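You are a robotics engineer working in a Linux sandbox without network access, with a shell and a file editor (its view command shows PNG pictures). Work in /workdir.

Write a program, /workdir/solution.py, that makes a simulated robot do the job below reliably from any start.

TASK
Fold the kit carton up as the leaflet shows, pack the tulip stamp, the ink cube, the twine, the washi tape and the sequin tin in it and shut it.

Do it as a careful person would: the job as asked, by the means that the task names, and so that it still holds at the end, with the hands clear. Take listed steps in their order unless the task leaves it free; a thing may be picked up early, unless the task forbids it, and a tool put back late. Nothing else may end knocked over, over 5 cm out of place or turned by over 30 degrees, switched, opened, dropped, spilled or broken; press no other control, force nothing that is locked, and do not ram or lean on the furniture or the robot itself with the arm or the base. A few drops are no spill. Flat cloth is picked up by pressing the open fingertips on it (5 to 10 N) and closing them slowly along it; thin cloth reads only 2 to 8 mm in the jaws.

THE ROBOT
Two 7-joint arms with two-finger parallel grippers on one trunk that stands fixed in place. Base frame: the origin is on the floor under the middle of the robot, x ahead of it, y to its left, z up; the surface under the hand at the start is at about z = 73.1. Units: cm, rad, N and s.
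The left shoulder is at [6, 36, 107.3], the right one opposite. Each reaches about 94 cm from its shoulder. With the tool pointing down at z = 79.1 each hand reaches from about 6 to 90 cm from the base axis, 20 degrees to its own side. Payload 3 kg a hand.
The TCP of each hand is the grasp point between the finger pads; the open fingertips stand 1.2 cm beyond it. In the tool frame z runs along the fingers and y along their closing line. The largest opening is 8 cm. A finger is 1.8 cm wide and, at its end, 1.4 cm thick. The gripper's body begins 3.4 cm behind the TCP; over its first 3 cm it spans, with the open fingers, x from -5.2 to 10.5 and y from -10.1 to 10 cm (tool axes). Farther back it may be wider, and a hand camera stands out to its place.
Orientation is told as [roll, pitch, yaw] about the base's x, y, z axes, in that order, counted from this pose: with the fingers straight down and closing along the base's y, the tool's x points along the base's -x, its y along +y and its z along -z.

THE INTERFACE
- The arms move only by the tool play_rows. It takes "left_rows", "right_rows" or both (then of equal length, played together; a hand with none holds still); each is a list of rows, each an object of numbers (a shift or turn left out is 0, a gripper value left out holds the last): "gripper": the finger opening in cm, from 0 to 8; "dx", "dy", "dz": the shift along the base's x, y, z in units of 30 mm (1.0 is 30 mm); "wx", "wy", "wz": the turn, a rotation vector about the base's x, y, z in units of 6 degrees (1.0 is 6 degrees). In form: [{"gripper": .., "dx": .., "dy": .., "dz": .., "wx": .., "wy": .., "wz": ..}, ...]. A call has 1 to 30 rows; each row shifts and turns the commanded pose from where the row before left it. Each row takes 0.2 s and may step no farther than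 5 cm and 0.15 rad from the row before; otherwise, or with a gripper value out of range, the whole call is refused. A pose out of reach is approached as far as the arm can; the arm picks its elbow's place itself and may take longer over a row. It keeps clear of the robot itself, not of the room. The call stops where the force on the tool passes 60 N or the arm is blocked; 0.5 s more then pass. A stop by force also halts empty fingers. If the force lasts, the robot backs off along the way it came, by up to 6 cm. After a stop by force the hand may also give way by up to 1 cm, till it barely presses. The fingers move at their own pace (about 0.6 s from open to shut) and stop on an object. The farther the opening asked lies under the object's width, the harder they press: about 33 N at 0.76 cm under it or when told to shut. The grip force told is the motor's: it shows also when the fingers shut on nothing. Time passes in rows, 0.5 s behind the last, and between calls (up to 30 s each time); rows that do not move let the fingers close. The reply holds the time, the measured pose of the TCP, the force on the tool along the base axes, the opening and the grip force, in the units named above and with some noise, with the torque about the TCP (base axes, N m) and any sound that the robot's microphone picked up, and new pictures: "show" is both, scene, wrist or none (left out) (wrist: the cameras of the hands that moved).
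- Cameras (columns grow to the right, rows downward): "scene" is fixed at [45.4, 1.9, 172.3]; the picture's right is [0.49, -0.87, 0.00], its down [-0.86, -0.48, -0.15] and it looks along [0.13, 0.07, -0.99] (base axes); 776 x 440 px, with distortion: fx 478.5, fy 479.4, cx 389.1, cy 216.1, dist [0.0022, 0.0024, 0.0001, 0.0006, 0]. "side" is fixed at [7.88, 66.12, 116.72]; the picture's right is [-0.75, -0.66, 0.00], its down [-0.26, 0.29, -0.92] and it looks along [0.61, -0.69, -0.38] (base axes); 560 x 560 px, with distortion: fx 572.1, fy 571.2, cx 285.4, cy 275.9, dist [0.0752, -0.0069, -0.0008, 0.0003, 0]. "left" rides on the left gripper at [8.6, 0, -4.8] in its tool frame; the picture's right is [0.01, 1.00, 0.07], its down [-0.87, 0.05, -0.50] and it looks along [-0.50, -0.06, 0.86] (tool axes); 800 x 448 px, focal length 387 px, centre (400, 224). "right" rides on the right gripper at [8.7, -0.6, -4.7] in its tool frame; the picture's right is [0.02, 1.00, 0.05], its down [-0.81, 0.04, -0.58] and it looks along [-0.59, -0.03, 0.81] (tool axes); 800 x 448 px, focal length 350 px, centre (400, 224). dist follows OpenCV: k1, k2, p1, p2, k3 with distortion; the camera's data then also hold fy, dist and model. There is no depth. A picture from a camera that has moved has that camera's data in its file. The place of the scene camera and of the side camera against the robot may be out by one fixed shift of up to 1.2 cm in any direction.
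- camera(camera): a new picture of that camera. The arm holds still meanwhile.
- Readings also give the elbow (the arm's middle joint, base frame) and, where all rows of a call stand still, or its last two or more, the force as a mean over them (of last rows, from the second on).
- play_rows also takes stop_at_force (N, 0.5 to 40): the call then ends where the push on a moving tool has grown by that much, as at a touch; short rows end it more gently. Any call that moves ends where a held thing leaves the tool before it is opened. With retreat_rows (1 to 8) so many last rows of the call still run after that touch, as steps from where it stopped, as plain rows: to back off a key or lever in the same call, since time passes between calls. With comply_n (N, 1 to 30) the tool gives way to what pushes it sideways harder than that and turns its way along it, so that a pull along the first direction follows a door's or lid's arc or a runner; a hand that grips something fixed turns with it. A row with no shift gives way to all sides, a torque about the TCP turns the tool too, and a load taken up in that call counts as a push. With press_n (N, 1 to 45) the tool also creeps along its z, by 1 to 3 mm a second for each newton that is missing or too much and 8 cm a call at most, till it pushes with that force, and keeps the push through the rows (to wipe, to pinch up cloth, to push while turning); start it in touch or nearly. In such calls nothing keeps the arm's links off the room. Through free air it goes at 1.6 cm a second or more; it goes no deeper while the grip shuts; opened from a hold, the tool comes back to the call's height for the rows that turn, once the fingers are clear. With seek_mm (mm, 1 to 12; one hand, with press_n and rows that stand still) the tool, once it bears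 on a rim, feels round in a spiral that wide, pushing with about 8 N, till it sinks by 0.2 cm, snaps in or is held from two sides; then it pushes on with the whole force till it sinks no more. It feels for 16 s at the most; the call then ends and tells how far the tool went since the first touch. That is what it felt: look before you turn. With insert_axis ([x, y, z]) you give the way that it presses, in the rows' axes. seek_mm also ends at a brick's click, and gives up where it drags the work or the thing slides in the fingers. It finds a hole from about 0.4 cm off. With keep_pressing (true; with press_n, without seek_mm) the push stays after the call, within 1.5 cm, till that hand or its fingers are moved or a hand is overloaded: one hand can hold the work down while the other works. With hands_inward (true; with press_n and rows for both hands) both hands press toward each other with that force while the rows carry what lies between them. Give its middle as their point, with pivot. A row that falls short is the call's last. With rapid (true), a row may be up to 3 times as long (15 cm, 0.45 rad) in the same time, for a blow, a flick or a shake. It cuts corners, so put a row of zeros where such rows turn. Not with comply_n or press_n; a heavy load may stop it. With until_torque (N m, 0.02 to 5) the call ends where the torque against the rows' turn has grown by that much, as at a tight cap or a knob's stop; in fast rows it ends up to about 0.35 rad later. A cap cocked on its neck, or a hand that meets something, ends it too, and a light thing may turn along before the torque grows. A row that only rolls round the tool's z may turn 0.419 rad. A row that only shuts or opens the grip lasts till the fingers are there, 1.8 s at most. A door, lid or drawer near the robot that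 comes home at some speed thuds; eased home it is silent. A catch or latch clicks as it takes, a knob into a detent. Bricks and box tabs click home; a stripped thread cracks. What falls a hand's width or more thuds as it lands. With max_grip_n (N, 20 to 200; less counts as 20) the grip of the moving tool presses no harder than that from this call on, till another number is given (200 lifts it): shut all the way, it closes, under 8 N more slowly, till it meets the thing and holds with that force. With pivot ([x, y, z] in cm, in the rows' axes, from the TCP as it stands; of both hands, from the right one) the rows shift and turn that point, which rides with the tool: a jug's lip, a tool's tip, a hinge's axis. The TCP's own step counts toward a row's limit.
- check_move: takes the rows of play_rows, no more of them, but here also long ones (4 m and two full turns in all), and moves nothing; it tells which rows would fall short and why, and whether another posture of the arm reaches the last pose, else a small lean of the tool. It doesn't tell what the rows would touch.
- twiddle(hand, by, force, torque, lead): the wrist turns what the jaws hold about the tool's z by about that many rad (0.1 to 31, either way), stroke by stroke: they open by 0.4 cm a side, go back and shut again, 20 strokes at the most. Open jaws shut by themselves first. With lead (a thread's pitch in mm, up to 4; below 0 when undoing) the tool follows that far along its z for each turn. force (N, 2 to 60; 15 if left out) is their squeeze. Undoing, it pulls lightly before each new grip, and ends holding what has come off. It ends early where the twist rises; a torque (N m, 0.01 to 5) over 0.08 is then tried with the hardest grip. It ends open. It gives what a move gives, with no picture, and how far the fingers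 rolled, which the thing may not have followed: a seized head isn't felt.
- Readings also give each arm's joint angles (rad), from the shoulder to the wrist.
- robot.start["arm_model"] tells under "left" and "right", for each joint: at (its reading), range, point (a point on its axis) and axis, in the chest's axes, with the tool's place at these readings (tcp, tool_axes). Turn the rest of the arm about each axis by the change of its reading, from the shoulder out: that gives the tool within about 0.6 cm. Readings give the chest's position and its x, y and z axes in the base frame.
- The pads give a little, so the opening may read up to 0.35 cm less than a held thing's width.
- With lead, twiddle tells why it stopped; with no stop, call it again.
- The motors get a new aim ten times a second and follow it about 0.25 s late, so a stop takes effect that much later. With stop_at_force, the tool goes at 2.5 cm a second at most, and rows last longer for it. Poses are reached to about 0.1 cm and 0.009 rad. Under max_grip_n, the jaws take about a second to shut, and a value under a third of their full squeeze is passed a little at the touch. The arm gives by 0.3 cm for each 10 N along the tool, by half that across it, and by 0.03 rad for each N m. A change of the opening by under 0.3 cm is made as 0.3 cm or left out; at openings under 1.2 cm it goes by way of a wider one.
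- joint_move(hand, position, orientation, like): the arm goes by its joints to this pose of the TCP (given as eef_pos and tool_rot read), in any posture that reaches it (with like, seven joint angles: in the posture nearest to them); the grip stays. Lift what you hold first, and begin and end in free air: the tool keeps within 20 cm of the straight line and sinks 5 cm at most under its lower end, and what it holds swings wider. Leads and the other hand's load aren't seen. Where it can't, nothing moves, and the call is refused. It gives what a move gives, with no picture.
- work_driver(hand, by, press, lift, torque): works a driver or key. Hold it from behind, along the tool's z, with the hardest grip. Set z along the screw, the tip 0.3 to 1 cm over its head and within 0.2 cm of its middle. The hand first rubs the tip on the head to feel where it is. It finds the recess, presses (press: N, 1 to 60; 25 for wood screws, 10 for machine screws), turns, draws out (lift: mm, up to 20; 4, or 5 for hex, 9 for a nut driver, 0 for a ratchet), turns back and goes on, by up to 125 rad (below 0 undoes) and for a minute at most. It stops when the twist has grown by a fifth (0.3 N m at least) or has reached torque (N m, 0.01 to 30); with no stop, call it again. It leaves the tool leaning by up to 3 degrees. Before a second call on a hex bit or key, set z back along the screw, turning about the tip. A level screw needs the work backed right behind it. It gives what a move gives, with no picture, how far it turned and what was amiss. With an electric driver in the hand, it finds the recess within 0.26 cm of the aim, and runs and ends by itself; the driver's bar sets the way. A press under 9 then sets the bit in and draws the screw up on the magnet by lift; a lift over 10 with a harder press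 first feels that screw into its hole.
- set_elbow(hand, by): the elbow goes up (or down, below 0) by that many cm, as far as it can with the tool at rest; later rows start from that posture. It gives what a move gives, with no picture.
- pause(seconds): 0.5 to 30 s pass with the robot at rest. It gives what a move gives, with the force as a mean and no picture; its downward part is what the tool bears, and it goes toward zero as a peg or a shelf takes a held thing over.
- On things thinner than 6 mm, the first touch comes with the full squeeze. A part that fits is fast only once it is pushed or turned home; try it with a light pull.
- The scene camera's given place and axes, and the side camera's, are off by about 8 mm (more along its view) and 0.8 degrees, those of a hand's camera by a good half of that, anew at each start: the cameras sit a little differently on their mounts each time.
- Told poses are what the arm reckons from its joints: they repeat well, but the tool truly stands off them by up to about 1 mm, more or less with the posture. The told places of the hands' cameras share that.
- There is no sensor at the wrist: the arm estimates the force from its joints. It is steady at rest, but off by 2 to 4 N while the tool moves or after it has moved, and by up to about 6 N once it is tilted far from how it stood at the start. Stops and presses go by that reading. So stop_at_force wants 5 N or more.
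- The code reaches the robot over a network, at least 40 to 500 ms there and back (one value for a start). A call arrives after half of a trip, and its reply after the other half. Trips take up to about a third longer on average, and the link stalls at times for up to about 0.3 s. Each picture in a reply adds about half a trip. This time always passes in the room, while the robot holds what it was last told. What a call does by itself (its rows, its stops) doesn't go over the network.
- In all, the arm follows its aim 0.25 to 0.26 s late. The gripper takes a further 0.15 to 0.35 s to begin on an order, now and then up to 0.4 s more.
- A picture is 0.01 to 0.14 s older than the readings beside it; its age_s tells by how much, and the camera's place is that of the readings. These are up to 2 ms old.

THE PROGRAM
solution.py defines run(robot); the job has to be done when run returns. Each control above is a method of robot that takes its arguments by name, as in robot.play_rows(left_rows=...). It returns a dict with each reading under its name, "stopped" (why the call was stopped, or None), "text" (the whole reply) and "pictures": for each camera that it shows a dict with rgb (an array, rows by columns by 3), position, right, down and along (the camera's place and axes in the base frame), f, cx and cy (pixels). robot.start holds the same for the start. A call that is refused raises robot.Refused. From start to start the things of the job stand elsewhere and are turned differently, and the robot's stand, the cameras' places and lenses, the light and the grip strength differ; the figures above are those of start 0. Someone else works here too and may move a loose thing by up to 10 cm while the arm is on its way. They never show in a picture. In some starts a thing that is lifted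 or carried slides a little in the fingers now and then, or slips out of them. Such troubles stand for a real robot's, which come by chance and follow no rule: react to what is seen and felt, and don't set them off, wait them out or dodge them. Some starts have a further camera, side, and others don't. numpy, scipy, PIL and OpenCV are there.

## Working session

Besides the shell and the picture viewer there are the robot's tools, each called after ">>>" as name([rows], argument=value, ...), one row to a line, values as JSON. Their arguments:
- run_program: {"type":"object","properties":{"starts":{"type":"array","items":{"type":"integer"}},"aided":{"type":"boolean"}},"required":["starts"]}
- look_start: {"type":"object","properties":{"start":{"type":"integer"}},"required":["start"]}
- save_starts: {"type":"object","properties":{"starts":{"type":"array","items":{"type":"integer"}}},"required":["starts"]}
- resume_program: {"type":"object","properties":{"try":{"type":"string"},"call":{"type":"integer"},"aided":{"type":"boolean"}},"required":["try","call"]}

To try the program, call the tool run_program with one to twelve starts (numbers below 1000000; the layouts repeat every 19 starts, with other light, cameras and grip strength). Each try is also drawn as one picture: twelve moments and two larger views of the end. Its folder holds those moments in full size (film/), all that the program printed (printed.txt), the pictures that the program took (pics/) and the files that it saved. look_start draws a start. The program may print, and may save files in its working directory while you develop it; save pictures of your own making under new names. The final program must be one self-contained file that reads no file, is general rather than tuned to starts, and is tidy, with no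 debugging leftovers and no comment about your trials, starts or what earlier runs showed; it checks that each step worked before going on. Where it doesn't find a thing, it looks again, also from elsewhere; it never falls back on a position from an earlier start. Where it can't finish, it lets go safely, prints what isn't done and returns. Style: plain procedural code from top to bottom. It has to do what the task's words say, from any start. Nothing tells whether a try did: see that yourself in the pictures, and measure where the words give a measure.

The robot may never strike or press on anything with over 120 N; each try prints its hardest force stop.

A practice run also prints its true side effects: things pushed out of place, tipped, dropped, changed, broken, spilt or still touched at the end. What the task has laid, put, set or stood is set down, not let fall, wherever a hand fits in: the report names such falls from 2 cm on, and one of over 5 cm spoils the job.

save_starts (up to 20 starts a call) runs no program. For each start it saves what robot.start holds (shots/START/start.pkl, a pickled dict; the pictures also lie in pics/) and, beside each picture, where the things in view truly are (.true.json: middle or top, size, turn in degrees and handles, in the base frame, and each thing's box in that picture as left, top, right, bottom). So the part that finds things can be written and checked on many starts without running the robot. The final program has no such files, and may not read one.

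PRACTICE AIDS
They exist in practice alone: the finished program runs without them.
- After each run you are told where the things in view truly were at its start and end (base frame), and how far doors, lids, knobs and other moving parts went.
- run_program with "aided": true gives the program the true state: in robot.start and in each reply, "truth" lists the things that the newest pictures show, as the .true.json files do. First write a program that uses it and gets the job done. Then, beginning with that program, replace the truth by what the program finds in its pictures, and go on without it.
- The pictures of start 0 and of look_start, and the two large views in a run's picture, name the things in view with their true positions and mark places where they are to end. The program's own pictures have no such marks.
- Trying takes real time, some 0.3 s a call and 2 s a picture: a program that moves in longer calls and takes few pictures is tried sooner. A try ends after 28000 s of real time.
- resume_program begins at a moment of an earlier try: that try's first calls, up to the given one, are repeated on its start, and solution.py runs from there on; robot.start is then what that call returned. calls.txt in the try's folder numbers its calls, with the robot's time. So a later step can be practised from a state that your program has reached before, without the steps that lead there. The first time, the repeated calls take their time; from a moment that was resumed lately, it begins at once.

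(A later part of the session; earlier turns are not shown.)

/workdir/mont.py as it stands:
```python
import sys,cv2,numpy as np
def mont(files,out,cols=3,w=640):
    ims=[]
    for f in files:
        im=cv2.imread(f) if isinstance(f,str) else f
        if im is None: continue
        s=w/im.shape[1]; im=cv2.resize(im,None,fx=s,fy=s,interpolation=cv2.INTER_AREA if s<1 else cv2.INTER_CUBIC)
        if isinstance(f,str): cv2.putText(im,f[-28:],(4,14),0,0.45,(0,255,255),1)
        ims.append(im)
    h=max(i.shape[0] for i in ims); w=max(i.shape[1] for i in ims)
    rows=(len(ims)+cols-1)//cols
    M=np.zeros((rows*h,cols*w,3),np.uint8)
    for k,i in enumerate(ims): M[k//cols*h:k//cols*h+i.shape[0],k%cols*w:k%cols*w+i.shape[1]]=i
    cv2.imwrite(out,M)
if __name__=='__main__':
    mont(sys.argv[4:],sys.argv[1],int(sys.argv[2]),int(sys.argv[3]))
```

```bash
cd /workdir && cat mk.sh last.sh && cat dev/lib0.py && cat dev/ops.py && cat dev/e8.py
```

```text
#!/bin/bash
cd /workdir; cat "$@" > solution.py; python3 -m py_compile solution.py
#!/bin/bash
cd /workdir; D=$(ls -d runs/* | tail -1); echo $D; cut -c1-${1:-230} $D/log.txt; tail -5 $D/printed.txt
F=$(ls $D/pics/*.png | grep -v /000_); [ -n "$F" ] && python3 mont.py v/a.jpg ${2:-3} ${3:-560} $F
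true
import numpy as np, cv2, json, re
from scipy.spatial.transform import Rotation as Rot
R0=np.diag([-1.,1,-1])
rad=np.radians
class Stop(Exception): pass
def run(robot):
    try: init(robot);frame();main(robot)
    except Stop: pass
class S: ang={};fake=False;work=()
def log(*a):
    with open('log.txt','a') as f: print(*a,file=f)
def Rx(d): return Rot.from_euler('x',d,degrees=True).as_matrix()
def Ry(d): return Rot.from_euler('y',d,degrees=True).as_matrix()
def Rz(d): return Rot.from_euler('z',d,degrees=True).as_matrix()
def V(*a): return np.array(a,float)
def meas(h,r=None):
    r=r or S.r
    return np.array(r[h+'_eef_pos']),Rot.from_euler('xyz',r[h+'_tool_rot']).as_matrix()@R0
def init(robot):
    S.robot=robot;S.r=robot.start
    S.cmd={h:meas(h) for h in('left','right')}
    S.truth={}
    take(robot.start)
def take(r):
    if 'left_eef_pos' in r:
        S.r=r
        with open('replies.jsonl','a') as f: print(json.dumps({'n':S.robot._n,**{k:v for k,v in r.items() if k not in('pictures','text')}},default=str),file=f)
    S.now={}
    for t in r.get('truth') or []:
        S.truth[t['name']]=t; S.now[t['name']]=t
def frame():
    c=S.truth['kit carton']; yaw=c['yaw']
    S.o=V(c['centre'][0],c['centre'][1],getattr(S,'zt',c['foot_top_z'][0]))
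    S.zt=S.o[2]
    S.F=Rz(yaw); S.yaw=yaw
def W(p,R): return S.o+S.F@np.asarray(p,float),S.F@R
def loc(h):
    p,R=meas(h); return S.F.T@(p-S.o)
AB={'left side':'Ls','right side':'Rs','left front ear':'Lfe','right front ear':'Rfe','left back ear':'Lbe','right back ear':'Rbe','front wall':'fw','wall top':'wt','inner wall':'iw','back wall':'bw','lid':'lid','left lid wing':'Lw','right lid wing':'Rw','lid flap':'fl'}
def state(tag=''):
    r=S.r;s=f"{tag} t{r['time']:.0f} n{S.robot._n}"
    for h in getattr(S,'show',('left','right')):
        s+=f" {h[0].upper()}{np.round(loc(h),2).tolist()} F{np.round(S.F.T@r[h+'_contact_force']).astype(int).tolist()} g{r[h+'_finger_gap']}"
    c=S.now.get('kit carton')
    if c: s+=f" C{np.round(S.F.T@(V(*c['centre'])-S.o),1).tolist()} y{c['yaw']-S.yaw:.0f} t{c['tilt']}"
    s+=' '+' '.join(f"{v}={S.now['kit carton '+k]['now']:.0f}" for k,v in AB.items() if 'kit carton '+k in S.now and abs(S.now['kit carton '+k]['now'])>.5)
    if r['stopped']: s+=' STOP:'+str(r['stopped'])[:80]
    for l in r['text'].split('\n'):
        k=l.split(':')[0].replace('left','').replace('right','')
        if k not in('time','_eef_pos','_tool_rot','_contact_force','_moment','_finger_gap','_grasp_force','_joint angles','_elbow','chest position','stops so far','chest axes') and 'joints allow' not in k and 'mean' not in k and not k.startswith('stopped'): s+=' |'+l[:170]
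    log(s.replace(', ',','))
def row(a,b,g):
    d=(b[0]-a[0])/3;w=Rot.from_matrix(b[1]@a[1].T).as_rotvec(degrees=True)/6
    r=dict(zip(('dx','dy','dz','wx','wy','wz'),map(float,[*d,*w])))
    if g is not None: r['gripper']=float(np.clip(g,0,8))
    return r
def go(tag='',left=None,right=None,step=3.,turn=7.,world=False,hold=0,**kw):
    hs={h:[((np.asarray(w[0],float),w[1]) if world else W(w[0],w[1]))+(w[2] if len(w)>2 else None,) for w in ws] for h,ws in(('left',left),('right',right)) if ws}
    m=max(len(v) for v in hs.values())
    path={h:[] for h in hs};at={h:S.cmd[h] for h in hs}
    for i in range(m):
        to={h:v[min(i,len(v)-1)] for h,v in hs.items()}
        w={h:Rot.from_matrix(to[h][1]@at[h][1].T).as_rotvec() for h in hs}
        n=max(1,*[int(np.ceil(max(np.linalg.norm(to[h][0]-at[h][0])/step,np.degrees(np.linalg.norm(w[h]))/turn)-1e-6)) for h in hs])
        for h in hs: path[h]+=[(at[h][0]+(to[h][0]-at[h][0])*k/n,Rot.from_rotvec(w[h]*k/n).as_matrix()@at[h][1],to[h][2]) for k in range(1,n+1)]
        at=to
    for h in hs: path[h]+=[path[h][-1]]*hold
    n=len(path[h]);i=0;stops=0
    while i<n:
        k=dict(kw)
        if i+30<n: k.pop('show',None)
        rows={}
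        for h,v in path.items():
            v=v[i:i+30];rows[h+'_rows']=[row(a,b,b[2]) for a,b in zip([S.cmd[h]]+v,v)];S.cmd[h]=v[-1][:2]
        take(S.robot.play_rows(**rows,**k))
        why=S.r['stopped']
        if why:
            for h in S.cmd:
                path.setdefault(h,[(*S.cmd[h],None)]*n);S.cmd[h]=meas(h)
            if 'left the tool' in why and stops<5:
                state(tag+'~');stops+=1;i+=int(re.search(r'row (\d+)',why)[1])-1;continue
            if 'stop_at_force' not in kw: state(tag);cam('side');raise Stop()
            break
        i+=30
    if tag: state(tag)
    return S.r
def jm(h,p,R,world=False,like=None):
    p,R=(np.asarray(p,float),R) if world else W(p,R)
    k={'like':list(like)} if like is not None else {}
    take(S.robot.joint_move(hand=h,position=[float(x) for x in p],orientation=[float(x) for x in Rot.from_matrix(R@R0).as_euler('xyz')],**k))
    S.cmd[h]=(p,R)
def cam(c):
    r=S.robot.camera(camera=c); take(r); return r['pictures'][c]

def tool(yaw,pitch=0,roll=0):
    """yaw: direction of the side opposite the camera; pitch>0 leans the body to that side (camera up)"""
    return Rz(yaw)@Ry(pitch)@Rx(roll)@R0
Z=V(0,0,1)
def cs(a): return np.cos(rad(a)),np.sin(rad(a))
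def lean(u,d): return Rot.from_rotvec(rad(d)*np.cross(Z,u)).as_matrix()
def force(h): return S.F.T@S.r[h+'_contact_force']
def corner(R,u):
    c=min((R@V(i*.85,j*1.4,1.18) for i in(1,-1) for j in(1,-1)),key=lambda c:c[2]+c@u)
    return u*(c@u)+Z*c[2]
def press(h,p,R,g=8,depth=1.2):
    z=.3-corner(R,V(1,0,0))[2]
    go('hover',**{h:[((*p,12),R,g),((*p,z+1),R)]},hold=1)
    go('press',**{h:[((*p,z-depth),R)]},step=.3,hold=2);frame()
def lift(h,dz=11):
    p,R=S.cmd[h];go('',**{h:[(p+2*Z,R)]},world=True,step=.5);go('lift',**{h:[(p+dz*Z,R)]},world=True);frame()
    if np.linalg.norm(meas(h)[0]-S.cmd[h][0])>.4: S.cmd[h]=meas(h)
def dwell(t=9): take(S.robot.pause(seconds=t))
def bite(h,k,c,u,w,R,top=45,first=24):
    R=lean(u,2)@R;c=V(*c,0);k0=corner(R,u)
    at=lambda s,z:(c+u*s+Z*z-k0,R,0)
    go('over',**{h:[at(w+1,11),at(w+1,1)]},hold=1)
    S.work=[h]
    def load(pre,need):
        go('',**{h:[at(w+1,.03),at(w-pre,.03)]},step=.3,hold=1)
        for i in range(3):
            f=force(h)@u
            if f>need or S.fake: break
            pre+=min(.6,(need+3-f)/14);go('',**{h:[at(w-pre,.03)]},step=.3,hold=1)
        state(f'pre{pre:.1f}');return pre
    pre=load(.3,8)
    go('b1',**{h:[at(w*cs(a)[0]-pre,w*cs(a)[1]) for a in np.linspace(3,first,8)]},hold=1)
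    go('',**{h:[at(w+1,1.5),at(w+1,.03)]},step=.5,hold=1)
    pre=load(pre-.3,5)
    go('b2',**{h:[at(w*cs(a)[0]-pre+.1*a/top,w*cs(a)[1]-.4) for a in np.linspace(7,top,12)]},step=.4,hold=1)
    S.ang[k]=.6*(top-15)
    go('off',**{h:[at(w+1,w*cs(top)[1]),at(w+1,11)]},step=1.2);S.work=[];frame()
def overfold(h,k,c,u,w,R,a0,a1,t=9,more=-10):
    c=V(*c,0);r=w-1
    def at(s,z):
        Q=R@Ry(more*np.clip((w-s)/w*1.5,0,1));return (c+u*s+Z*z-corner(Q,u),Q,0)
    def P(a):
        C,s=cs(a);n=.15-.3
        return at(w*C+n*s,max(.3,w*s-.9)) if a<90 else at(r*C+n*s,.15+r*s-.05*C)
    go('over',**{h:[at(w+1,11),at(w+1,1.3)]},hold=1)
    S.work=[h]
    go('',**{h:[at(w+1,.3)]+[P(a) for a in np.linspace(a0,90,14)]},step=.6)
    S.ang[k]=a1
    go('fold',**{h:[P(a) for a in np.linspace(90,a1,12)]},step=.6,hold=1);dwell(t);state('dwelt')
    S.ang[k]=.6*a1
    go('off',**{h:[P(a) for a in np.linspace(a1,90,6)]+[at(1.5,w),at(1.5,11)]},step=1.2);S.work=[]
def ear(h,sx,sy,e1=152,t=9):
    k='LR'[sx>0]+'fb'[sy>0]+'e';hinge=V(sx*8.17,sy*8.32,0);z=1.5
    def P(e,out=0,dz=0):
        C,s=cs(e);d=V(-sx*s,sy*C,0);n=V(sx*C,sy*s,0);C,s=cs(np.clip(e,5,90));l=V(-sx*s,sy*C,0);m=V(sx*C,sy*s,0)
        R=tool(np.degrees(np.arctan2(-m[1],-m[0])),-10)
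        return (hinge+3.9*d+n*(.15+out)+Z*(z+dz)-4*l-R@V(-.85+1.7*(e>90)*0,0,1.18),R,8)
    go('over',**{h:[P(5,5,9),P(5,5)]});S.work=[h];S.ang[k]=130
    go('swept',**{h:[P(e) for e in np.linspace(5,133,20)]},step=.8,hold=1)
    d=2.7;g1=d*np.tan(rad(180-e1))+.3;S.ang[k]=e1;p,R,_=P(133)
    q=V(sx*(8.4-g1/2),p[1],p[2])
    go('pinch',**{h:[(p+(q-p)*f,R,8+(g1-8)*f) for f in np.linspace(.1,1,10)]},hold=4);dwell(t);state('dwelt')
    S.ang[k]=.6*e1
    go('off',**{h:[(p,R,3)]+[P(e) for e in(133,120,105,90,80)]+[P(80,dz=9)]},step=1.5);S.work=[]
X=V(1,0,0);Y=V(0,1,0)
def sides():
    S.show=['right']
    go('a',left=[((0,13,14),tool(90,35),8)],right=[((-14,-15,14),tool(90,-15),0)])
    press('left',(0,2),tool(90,35))
    for s in(-1,1): bite('right','LR'[s>0]+'s',(s*8.17,-6.5),s*X,5.1,tool(90,-15));go('',right=[((s*12,-15,14),tool(90,-20)),((-s*12,-15,14),tool(90,-20))])
    lift('left');press('left',(-.7,10.5),tool(0,5))
    for s in(-1,1): overfold('right','LR'[s>0]+'s',(s*8.17,-7),s*X,5.1,tool(90,-20),17,163)
def ears():
    S.show=['right']
    lift('left');press('left',(0,18),tool(0,5))
    for s in(1,-1): ear('right',s,-1)
    go('',right=[((0,-18,14),tool(90,-20),8)]);lift('left');go('',left=[((-8,22,14),tool(0,-10),0)])
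    S.show=['left']
    press('right',(0,-12),tool(90,-20))
    for s in(-1,1): ear('left',s,1)
    go('',left=[((0,22,14),tool(0,10),8)]);lift('right');go('end',right=[((0,-22,14),tool(0,20),0)])
    cam('side')

def chain(f,t,r):
    p=V(0,-8.68,.15)
    for a,l in((f,5.1),(f+min(t-8,92),.66),(f+t,r)): p=p+l*V(0,-cs(a)[0],cs(a)[1])
    return p+.15*V(0,-cs(a)[1],-cs(a)[0])
def front():
    S.show=['right'];R=tool(0,0);h='right'
    press('left',(-.2,11.5),tool(0,5))
    bite(h,'wt',(0,-13.9),-Y,5.4,tool(0,5),top=62)
    S.work=[h]
    def face(p,l=2): Q=lean(-Y,l)@R;return (p-Q@V(0,1.4,1.18),Q,0)
    def inner(p,g): return (p-Y*g/2+1.18*Z,R,g)
    def P(f,t=42):
        e=chain(f,t,4.86)
        return face(e-1.3*Z+.2*Y if f+t<88 else chain(f,t,3.56)+.2*Y,2+max(0,f-46)*.35)
    go('',right=[face(V(0,-20.2,6)),face(V(0,-20.2,2))],hold=1)
    go('b3',right=[face(V(0,-20.2,.7))]+[P(0,t) for t in(22,28,35)]+[P(f) for f in np.linspace(3,46,10)],step=.7,hold=1)
    S.ang.update(fw=90,wt=34,iw=8)
    go('up',right=[P(f) for f in np.linspace(50,91,12)],step=.7,hold=1);dwell();state('dwelt');cam('side')
    S.ang.update(fw=54,wt=20,iw=3)
    go('rest',right=[P(f,t) for f,t in np.linspace((90,42),(45,18),8)]+[face(V(0,-17,12)),inner(V(0,-18,12),6)],step=1)
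    lift('left',6);press('left',(-.4,19),tool(0,5))
def front2():
    S.show=['right'];R=tool(0,0);h='right';S.work=[h]
    def inner(p,g): return (p-Y*g/2+1.18*Z,R,g)
    S.ang.update(fw=90,wt=80,iw=10)
    go('again',right=[inner(chain(f,t,4.)-1.4*Y,6) for f,t in np.linspace((42,18),(90,45),14)],step=.7,hold=1)
    go('level',right=[inner(chain(91,t,4.)-1.4*Y,6) for t in np.linspace(50,93,10)],step=.7,hold=1)
    go('ease',right=[inner(chain(91,t,4.)-1.4*Y,6) for t in np.linspace(90,62,6)],step=.7,hold=1)
    go('level',right=[inner(chain(91,t,4.)-1.4*Y,6) for t in np.linspace(62,90,6)],step=.7,hold=1)
    S.ang.update(wt=90,iw=30)
    go('down',right=[inner(chain(91,t,r),6) for t,r in np.linspace((93,2.7),(125,3.4),8)],hold=1)
    def P(t,r,out=.1): return inner(chain(90,t,r),chain(90,t,r)[1]+8.83+out)
    go('catch',right=[inner(chain(90,125,3.4),g) for g in np.linspace(6,4,6)],hold=1)
    S.ang.update(iw=60)
    go('tuck',right=[P(t,r,.3) for t,r in np.linspace((125,3.4),(155,4.4),14)],hold=2)
    go('tuck2',right=[(V(0,-8.87+g/2,z),R,g) for g,z in np.linspace((3,2.4),(1.02,1.9),8)],hold=2)
    go('seat',right=[(V(0,-8.35,1.4),R)],step=.3,hold=2)
    go('open',right=[(V(0,-8.35,2.6),R,8)],step=.3,hold=3)
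    go('off',right=[(V(0,-8.35,13),R,8),(V(0,-15,13),R,8)]);S.work=[]
    lift('left');cam('side');S.ang.update(Ls=90,Rs=90,Lfe=90,Rfe=90,iw=90)

def shift(dy):
    R=tool(0,0);S.show=['right'];S.work=['right']
    go('',right=[(V(0,-8.35,12),R,4),(V(0,-8.35,3.5),R,4)],hold=1);go('grip',right=[(V(0,-8.35,3.5),R,0)],hold=2)
    S.o=S.o+dy*Y;S.F=np.eye(3);S.yaw=0
    if S.fake: S.truth['kit carton']['centre'][1]+=dy;S.truth['kit carton']['yaw']=0
    go('shift',right=[(V(0,-8.35,3.5),R,0)],step=1,hold=1);go('',right=[(V(0,-8.35,3.5),R,5)],hold=2);lift('right');S.work=[]
def lidparts(wa=166,fa=168):
    S.show=['left'];HR=tool(90,-18)
    go('a',right=[((0,5,16),tool(45,-10),8),((0,12,16),HR,8)],left=[((0,38,16),tool(0,5),0)])
    press('right',(0,16.3),HR,depth=1.5)
    bite('left','fl',(0,30.06),Y,4.19,tool(0,5),50,27)
    go('',left=[((12,37,14),tool(90,20))])
    for s in(1,-1):
        bite('left','LR'[s>0]+'w',(s*7.72,26.3),s*X,4.18,tool(90,20),50,27)
        go('',left=[((s*12,35,14),tool(90,20)),((-12,35,14),tool(90,20))])
    lift('right',4);press('right',(0,13.6),HR)
    for s in(-1,1):
        overfold('left','LR'[s>0]+'w',(s*7.72,25.5),s*X,4.18,tool(90,18),17,wa,more=3)
        go('',left=[((s*9,35,14),tool(90,20)),((12,35,14),tool(90,20))])
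    go('',left=[((0,38,14),tool(0,0),0)])
    lift('right');top(HR)
    overfold('left','fl',(0,30.06),Y,4.19,tool(0,5),17,fa,more=0)
    go('',left=[((0,38,14),tool(0,0))]);frame();state('parts')
def lidpt(b,a,s,d=0,x=0):
    """point s along the lid, d toward its inner side"""
    return V(x,8.68,.15)+5.1*V(0,*cs(b))+s*V(0,*cs(a+b))+d*V(0,*cs(a+b+90))
def top(HR):
    c=corner(HR,-Y)
    go('',right=[(V(0,-8.35,12)-c,HR,8),(V(0,-8.35,6.2)-c,HR)],hold=1)
    go('top',right=[(V(0,-8.35,4.6)-c,HR)],step=.3,hold=2);frame()
def back():
    S.show=['left','right'];S.work=['left','right']
    p,R=S.cmd['right'];q,Q,_=push(12,0,62)
    go('near',left=[((0,38,14),tool(90,20),8),(q+9*Y,Q,8)])
    go('tip',right=[(p-S.F@V(0,1.6,0),R)],world=True,step=.3,hold=1);cam('side');state('side')
    go('under',left=[(q,Q,8)],step=2)
    go('untip',right=[(p,R)],world=True,step=.3,hold=1)
    S.ang.update(bw=90,lid=10)
    go('up',left=[push(b,a,62) for b,a in np.linspace((12,0),(90,13),20)],hold=1);dwell();state('dwelt');cam('side');state('side')
    S.ang.update(bw=40,lid=0)
    go('down',left=[push(b,a,62) for b,a in np.linspace((90,13),(18,0),16)]+[push(18,0,62,24)],hold=1);cam('side');state('side');frame()
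def push(b,a,l,s=14,d=0):
    R=tool(90,l);n=V(0,*cs(a+b+90));c=max((R@V(i*.85,0,1.18) for i in(1,-1)),key=lambda c:c@n)
    return (lidpt(b,a,s,-.15-d)-n*(c@n)-(R@V(0,0,1.18)-n*(R@V(0,0,1.18)@n)),R,8)
def shut():
    S.show=['left','right'];S.work=['left','right'];HR=tool(90,-35)
    lift('right',4);c=V(0,-9.2,5.1)-HR@V(0,0,1.18)
    go('',right=[(c+3*Z,HR,8),(c+.8*Z,HR)],hold=1);go('edge',right=[(c-.6*Z,HR)],step=.3,hold=1);frame()
    go('under',left=[push(18,0,62,24),push(18,0,62)],hold=1)
    S.ang.update(bw=90,lid=10)
    go('up',left=[push(b,a,60) for b,a in np.linspace((18,0),(90,10),20)],hold=1)
    S.ang['lid']=46
    go('lid46',left=[push(92,a-2,l) for a,l in np.linspace((10,60),(46,55),10)],hold=1)
    p,R=S.cmd['right'];go('away',right=[(p+1.6*Z,R),(p+S.F@V(0,-5,1.6),R)],world=True,step=.8)
    S.ang['lid']=64
    go('lid64',left=[push(92,a-2,55) for a in np.linspace(46,64,6)],hold=1)
    def F(a,f,l,d=1.7,out=0):
        R=tool(90,-l);n=V(0,*cs(a+f));return (lidpt(90,a,16.28+d*cs(f)[0],d*cs(f)[1])+n*(.15+out)-R@V(-.85,0,1.18),R,6)
    go('take',right=[F(64,75,40,out=3),F(64,75,40)],step=.7,hold=1)
    go('leave',left=[push(92,62,55,14,3)],step=.7,hold=1)
    R=tool(90,40);B=lambda y,z:(V(0,y,z)-R@V(.85,0,1.18),R,8)
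    go('block',left=[B(12,14),B(12,4.3),B(8.9,4.3)],step=1.5,hold=1)
    for q0,q1 in(((64,75,40),(68,90,35)),((68,90,35),(72,106,30)),((72,106,30),(80,103,25))):
        S.ang.update(lid=q1[0],fl=q1[1]);go('steer',right=[F(*q) for q in np.linspace(q0,q1,6)],hold=1)
    go('free',right=[F(80,103,25,out=1.5)],step=.5,hold=2)
    R=tool(90,-10);T=lambda y,z:(V(0,y,z)-corner(R,-Y),R,6)
    go('above',right=[T(-10,11),T(-6,11)])
    S.ang['lid']=90
    for z in(7,6,5.4,4.8): go('home',right=[T(-6.5,z)],step=.5,hold=1)
    lift('right');go('',left=[B(12,4.3),B(20,20)],step=1.5);dwell(20);cam('side');state('end')
def main(robot):
    S.ang.update({k:90 for k in 'Ls Rs Lfe Rfe Lbe Rbe fw wt iw Lw Rw'.split()})
    if S.fake: shift(-10);top(tool(90,-18))
    overfold('left','fl',(0,30.06),Y,4.19,tool(0,5),17,125,more=0)
    go('',left=[((0,38,14),tool(0,0))]);frame()
    back();shut()
```

```bash
cd /workdir && cat dev/kin.py dev/fake.py dev/carton.py dev/lay.py; ls runs | tail -5
```

```text
import numpy as np,pickle,json
from scipy.spatial.transform import Rotation as Rot
R0=np.diag([-1.,1,-1])
_s=pickle.load(open('/workdir/shots/13/start.pkl','rb'))
M={h:{k:np.array(v,float) for k,v in m.items()} for h,m in _s['arm_model'].items()}
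CH=np.array([0,0,107.3])
def rod(a,t):
    K=np.array([[0,-a[2],a[1]],[a[2],0,-a[0]],[-a[1],a[0],0]]);return np.eye(3)+np.sin(t)*K+(1-np.cos(t))*K@K
def fk(h,q):
    m=M[h];R=np.eye(3);t=CH.copy();P=[];A=[]
    for i in range(7):
        a=m['axis'][i]/np.linalg.norm(m['axis'][i]);p=m['point'][i]
        P.append(R@p+t);A.append(R@a)
        Q=rod(a,q[i]-m['at'][i]);t=t+R@(p-Q@p);R=R@Q
    return R@m['tcp']+t,R@m['tool_axes'].T,np.array(P),np.array(A)
def jac(p,P,A): return np.vstack([np.cross(A,p-P).T/100,A.T])
def ik(h,q,p,R,n=30,Wt=np.ones(7)):
    q=np.array(q,float);lo,hi=M[h]['range'].T
    for i in range(n):
        a,B,P,A=fk(h,q);e=np.r_[(p-a)/100,Rot.from_matrix(R@B.T).as_rotvec()]
        if np.abs(e).max()<1e-4: break
        J=jac(a,P,A)*Wt;d=Wt*(J.T@np.linalg.solve(J@J.T+1e-4*np.eye(6),e))
        q=np.clip(q+d*min(1,.15/np.abs(d).max()),lo,hi)
    return q,np.abs(e).max()
def shapes(h,q,g=8):
    """list of (name,kind,params): capsules (a,b,r) and boxes (c,R,half)"""
    p,R,P,A=fk(h,q);x,y,z=R.T;w=P[4];a6=A[5]*(1 if h=='left' else -1)
    f=A[4]*np.sign(A[4]@(w-P[3]));s=1 if h=='left' else -1
    u=(P[2]-P[1])/31.6;ax=P[6]-10.7*z
    caps=[('upper',P[1],P[1]+22*u,6.3),('elbow',P[3]+5.5*A[3],P[3]-5.5*A[3],6.3),('fore',w-30*f,w-21*f,5.7),('fore2',w-20*f-4*a6,w-4*f-9*a6,3.6),
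      ('l5',w-8.3*a6,w-5*a6,4.9),('l6a',w-2*a6,w+1.8*a6,5.0),('l6b',ax-4*z,ax+6.5*z,4.7),('l6c',w,ax,4.5),('pilot',ax+8*z,ax+8*z+6.3*s*y,3.0)]
    return caps,hand_boxes(p,R,g)
CR=Rot.from_euler('y',-32,degrees=True).as_matrix()
def hand_boxes(p,R,g):
    I=np.eye(3)
    b=[('body',(0,0,-4.4),I,(2.1,10.1,1.0)),('body2',(0,0,-8.2),I,(2.9,10.0,2.8)),('bbox',(-4.1,0,-5.4),I,(1.1,1.75,2.0)),('cam',(9.2,0,-5.9),CR,(1.4,1.6,1.3)),('rod',(5.6,0,-7.4),Rot.from_euler('y',-22,degrees=True).as_matrix(),(3,.5,.5))]
    for s in(1,-1):
        b+=[('tip',(0,s*(g/2+.7),.3),I,(.9,.7,.9)),('fing',(0,s*(g/2+1.5),-2),I,(1.05,1.1,1.4))]
    return [(n,p+R@np.array(c,float),R@Q,np.array(hf)) for n,c,Q,hf in b]
_G={}
def bpts(b):
    n,c,R,hf=b;k=tuple(hf)
    if k not in _G:
        ax=[np.linspace(-t,t,int(np.ceil(2*t/1.0))+1) for t in hf]
        g=np.stack(np.meshgrid(*ax),-1).reshape(-1,3);_G[k]=g[(np.abs(np.abs(g)-hf)<1e-6).sum(1)>=2]
    return c+_G[k]@R.T
def bsd(b,X):
    d=np.abs((X-b[1])@b[2])-b[3];return np.linalg.norm(np.maximum(d,0),axis=1)+np.minimum(d.max(1),0)
def cloud(sh):
    caps,boxes=sh;X=[];r=[];N=[]
    for n,a,b,rr in caps:
        k=int(np.linalg.norm(a-b)/1.5)+2;X.append(np.linspace(a,b,k));r+=[rr]*k;N+=[n]*k
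    for b in boxes:
        q=bpts(b);X.append(q);r+=[0]*len(q);N+=[b[0]]*len(q)
    return np.vstack(X),np.array(r),N
def dist(s1,s2):
    best=(99,'','')
    for k,(a,b) in enumerate(((s1,s2),(s2,s1))):
        X,r,N=cloud(a)
        for o in b[0]+b[1]:
            if np.ndim(o[2])==1:
                v=o[2]-o[1];t=np.clip((X-o[1])@v/(v@v),0,1);d=np.linalg.norm(X-o[1]-t[:,None]*v,axis=1)-o[3]-r
            else: d=bsd(o,X)-r
            i=d.argmin()
            if d[i]<best[0]: best=(round(float(d[i]),1),)+((N[i],o[0]) if k==0 else (o[0],N[i]))
    return best
def proj(p,W):
    d=W-np.array(p['position']);z=d@np.array(p['along']);x=d@np.array(p['right'])/z;y=d@np.array(p['down'])/z
    if 'dist' in p:
        k=p['dist'];r=x*x+y*y;s=1+k[0]*r+k[1]*r*r;x,y=x*s,y*s
    return np.stack([p['f']*x+p['cx'],p.get('fy',p['f'])*y+p['cy']],-1),z
def replies(run): return [json.loads(l) for l in open(run+'/replies.jsonl')]
import sys,os,pickle,json,copy,importlib.util
sys.path.insert(0,'/workdir/dev')
from kin import *
import carton
class Fake:
    class Refused(Exception): pass
    def __init__(s,start):
        s.start=pickle.load(open(f'/workdir/shots/{start}/start.pkl','rb'))
        s.truth=json.load(open(f'/workdir/shots/{start}/pics/000_scene.true.json'))['things'];s.start['truth']=s.truth
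        for k in ('left side','right side','left front ear','right front ear','front wall'):
            if not any(t['name']=='kit carton '+k for t in s.truth): s.truth.append({'name':'kit carton '+k,'now':0.})
        s.zt=s.truth[0]['foot_top_z'][0];s._n=1;s.t=0
        s.q={h:np.array(s.start[h+'_joint angles']) for h in M};s.g={h:8 for h in M}
        s.c={h:fk(h,s.q[h])[:2] for h in M};s.reset()
    def reset(s): s.d=(99,);s.low=(99,);s.lim=(99,);s.err=0;s.cd=(99,)
    def check(s,last=True):
        sh={h:shapes(h,s.q[h],s.g[h]) for h in M}
        s.d=min(s.d,dist(sh['left'],sh['right']))
        for h in M:
            X,r,N=cloud(sh[h]);z=X[:,2]-r-s.zt+np.array([9*(n in('tip','fing')) for n in N]);s.low=min(s.low,(round(z.min(),1).item(),h[0]+N[z.argmin()]))
            S=s.S
            for k in carton.PAN:
                X=carton.outline(k,getattr(S,'ang',{}),.7)
                if X[:,2].max()<.4 or not hasattr(S,'F') or (not last and h in getattr(S,'work',())): continue
                X=S.o+X@S.F.T
                for b in sh[h][1]:
                    if h in getattr(S,'work',()) and b[0] in('tip','fing'): continue
                    s.cd=min(s.cd,(round(bsd(b,X).min()-.15,1).item(),h[0]+b[0],k))
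            m=np.minimum(s.q[h]-M[h]['range'][:,0],M[h]['range'][:,1]-s.q[h]);s.lim=min(s.lim,(round(m.min(),2).item(),h[0]+str(m.argmin()+1)))
    def reply(s):
        s._n+=1;r={'stopped':None,'time':s.t,'truth':s.truth,'pictures':s.start['pictures'],'text':'time: 0'}
        for h in M:
            p,R=s.c[h];r.update({h+'_eef_pos':p.tolist(),h+'_tool_rot':Rot.from_matrix(R@R0).as_euler('xyz').tolist(),h+'_contact_force':[0,0,0],h+'_moment':[0,0,0],h+'_finger_gap':s.g[h],h+'_grasp_force':0,h+'_joint angles':s.q[h].tolist()})
        return r
    def report(s):
        o=' '.join(f'{n}{v}' for n,v,t in(('arms',s.d,1.8),('low',s.low,.25),('lim',s.lim,.2),('card',s.cd,.5)) if v[0]<t)+(' IKERR %.3f'%s.err if s.err>.003 else '');s.reset();return o
    def play_rows(s,left_rows=None,right_rows=None,**k):
        n=len(left_rows or right_rows);assert n<=30
        for i in range(n):
            for h,rows in(('left',left_rows),('right',right_rows)):
                if not rows: continue
                w=rows[i];d=3*np.array([w.get(a,0) for a in('dx','dy','dz')]);o=6*np.array([w.get(a,0) for a in('wx','wy','wz')]);assert np.linalg.norm(d)<=5 and np.linalg.norm(o)<=8.59
                s.c[h]=(s.c[h][0]+d,Rot.from_rotvec(o,degrees=True).as_matrix()@s.c[h][1]);s.g[h]=w.get('gripper',s.g[h])
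                s.q[h],e=ik(h,s.q[h],*s.c[h]);s.err=max(s.err,e)
            if i%3==2 or i==n-1: s.check(i==n-1)
        s.t+=n*.2+.7
        return s.reply()
    def joint_move(s,hand,position,orientation,like=None):
        s.c[hand]=(np.array(position,float),Rot.from_euler('xyz',orientation).as_matrix()@R0);s.q[hand],e=ik(hand,s.q[hand] if like is None else like,*s.c[hand],n=200);s.err=max(s.err,e);s.check();return s.reply()
    def camera(s,camera): return s.reply()
    def pause(s,seconds): return s.reply()
if __name__=='__main__':
    sp=importlib.util.spec_from_file_location('sol','/workdir/solution.py');m=importlib.util.module_from_spec(sp);sp.loader.exec_module(m)
    os.makedirs('/tmp/fk',exist_ok=True);os.chdir('/tmp/fk');os.system('rm -f *')
    f=Fake(int(sys.argv[1]))
    def st(tag=''):
        o=f.report()
        if o.strip(): print(tag,o)
    m.state=st;f.S=m.S;m.S.fake=True;m.run(f)
import numpy as np
from scipy.spatial.transform import Rotation as Rot
def sym(p): return p+[(-x,y) for x,y in p[::-1]]
PAN={'base':(None,(0,0),(0,1),sym([(8.17,-8.68),(8.17,8.68)])),
'fw':('base',(0,-8.68),(0,-1),sym([(8.34,-8.68),(8.34,-13.78)])),
'wt':('fw',(0,-13.78),(0,-1),sym([(8.34,-13.78),(7.9,-14.44)])),
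'iw':('wt',(0,-14.44),(0,-1),sym([(7.9,-14.44),(7.6,-19.3),(6.15,-19.3),(6.15,-19.6),(2.85,-19.6),(2.85,-19.3)])),
'bw':('base',(0,8.68),(0,1),sym([(8.17,8.68),(8.17,13.78)])),
'lid':('bw',(0,13.78),(0,1),sym([(7.75,13.78),(7.75,30.06)])),
'fl':('lid',(0,30.06),(0,1),sym([(7.1,30.06),(5.95,34.25)]))}
for n,s in(('L',-1),('R',1)):
    PAN[n+'s']=('base',(s*8.17,0),(s,0),[(s*8.17,-8.32),(s*13.27,-8.32),(s*13.27,8.32),(s*8.17,8.32)])
    PAN[n+'w']=('lid',(s*7.72,20),(s,0),[(s*x,y) for x,y in((7.75,14.3),(9.6,15.2),(11.2,16.9),(11.9,19.2),(11.9,27.7),(7.75,29.3))])
    for m,t in(('f',-1),('b',1)):
        PAN[n+m+'e']=(n+'s',(s*10,t*8.32),(0,t),[(s*x,t*y) for x,y in((8.49,8.32),(13.1,8.32),(13.1,12.3),(12.1,14.2),(8.49,14.2))])
def pose(k,ang):
    par,c,u,_=PAN[k]
    if par is None: return np.eye(3),np.zeros(3)
    R,t=pose(par,ang);c=np.array([*c,.15]);Q=Rot.from_rotvec(np.radians(ang.get(k,0))*np.array([u[1],-u[0],0])).as_matrix()
    return R@Q,t+R@(c-Q@c)
def outline(k,ang,step=None):
    R,t=pose(k,ang);P=np.array([(*p,.15) for p in PAN[k][3]])
    if step: P=np.vstack([np.linspace(a,b,int(np.linalg.norm(a-b)/step)+2) for a,b in zip(P,np.roll(P,-1,0))]);P=np.vstack([P.mean(0)+f*(P-P.mean(0)) for f in(1,.7,.4)])
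    return P@R.T+t
import json,numpy as np,glob
def things(s):
    T={}
    for f in glob.glob(f'/workdir/shots/{s}/pics/*.true.json'):
        for t in json.load(open(f))['things']: T[t['name']]=t
    return T
if __name__=='__main__':
  for s in range(19):
    T=things(s);c=T['kit carton'];a=np.radians(c['yaw']);R=np.array([[np.cos(a),np.sin(a)],[-np.sin(a),np.cos(a)]])
    print(s,c['centre'],c['yaw'],*[np.round(R@(np.array(T[k]['centre'][:2])-c['centre'][:2])).astype(int).tolist() if k in T else None for k in('tulip stamp','ink cube','twine','washi tape','sequin tin')])
033_start32
034_start32
035_start32
036_start32
037_start32
```

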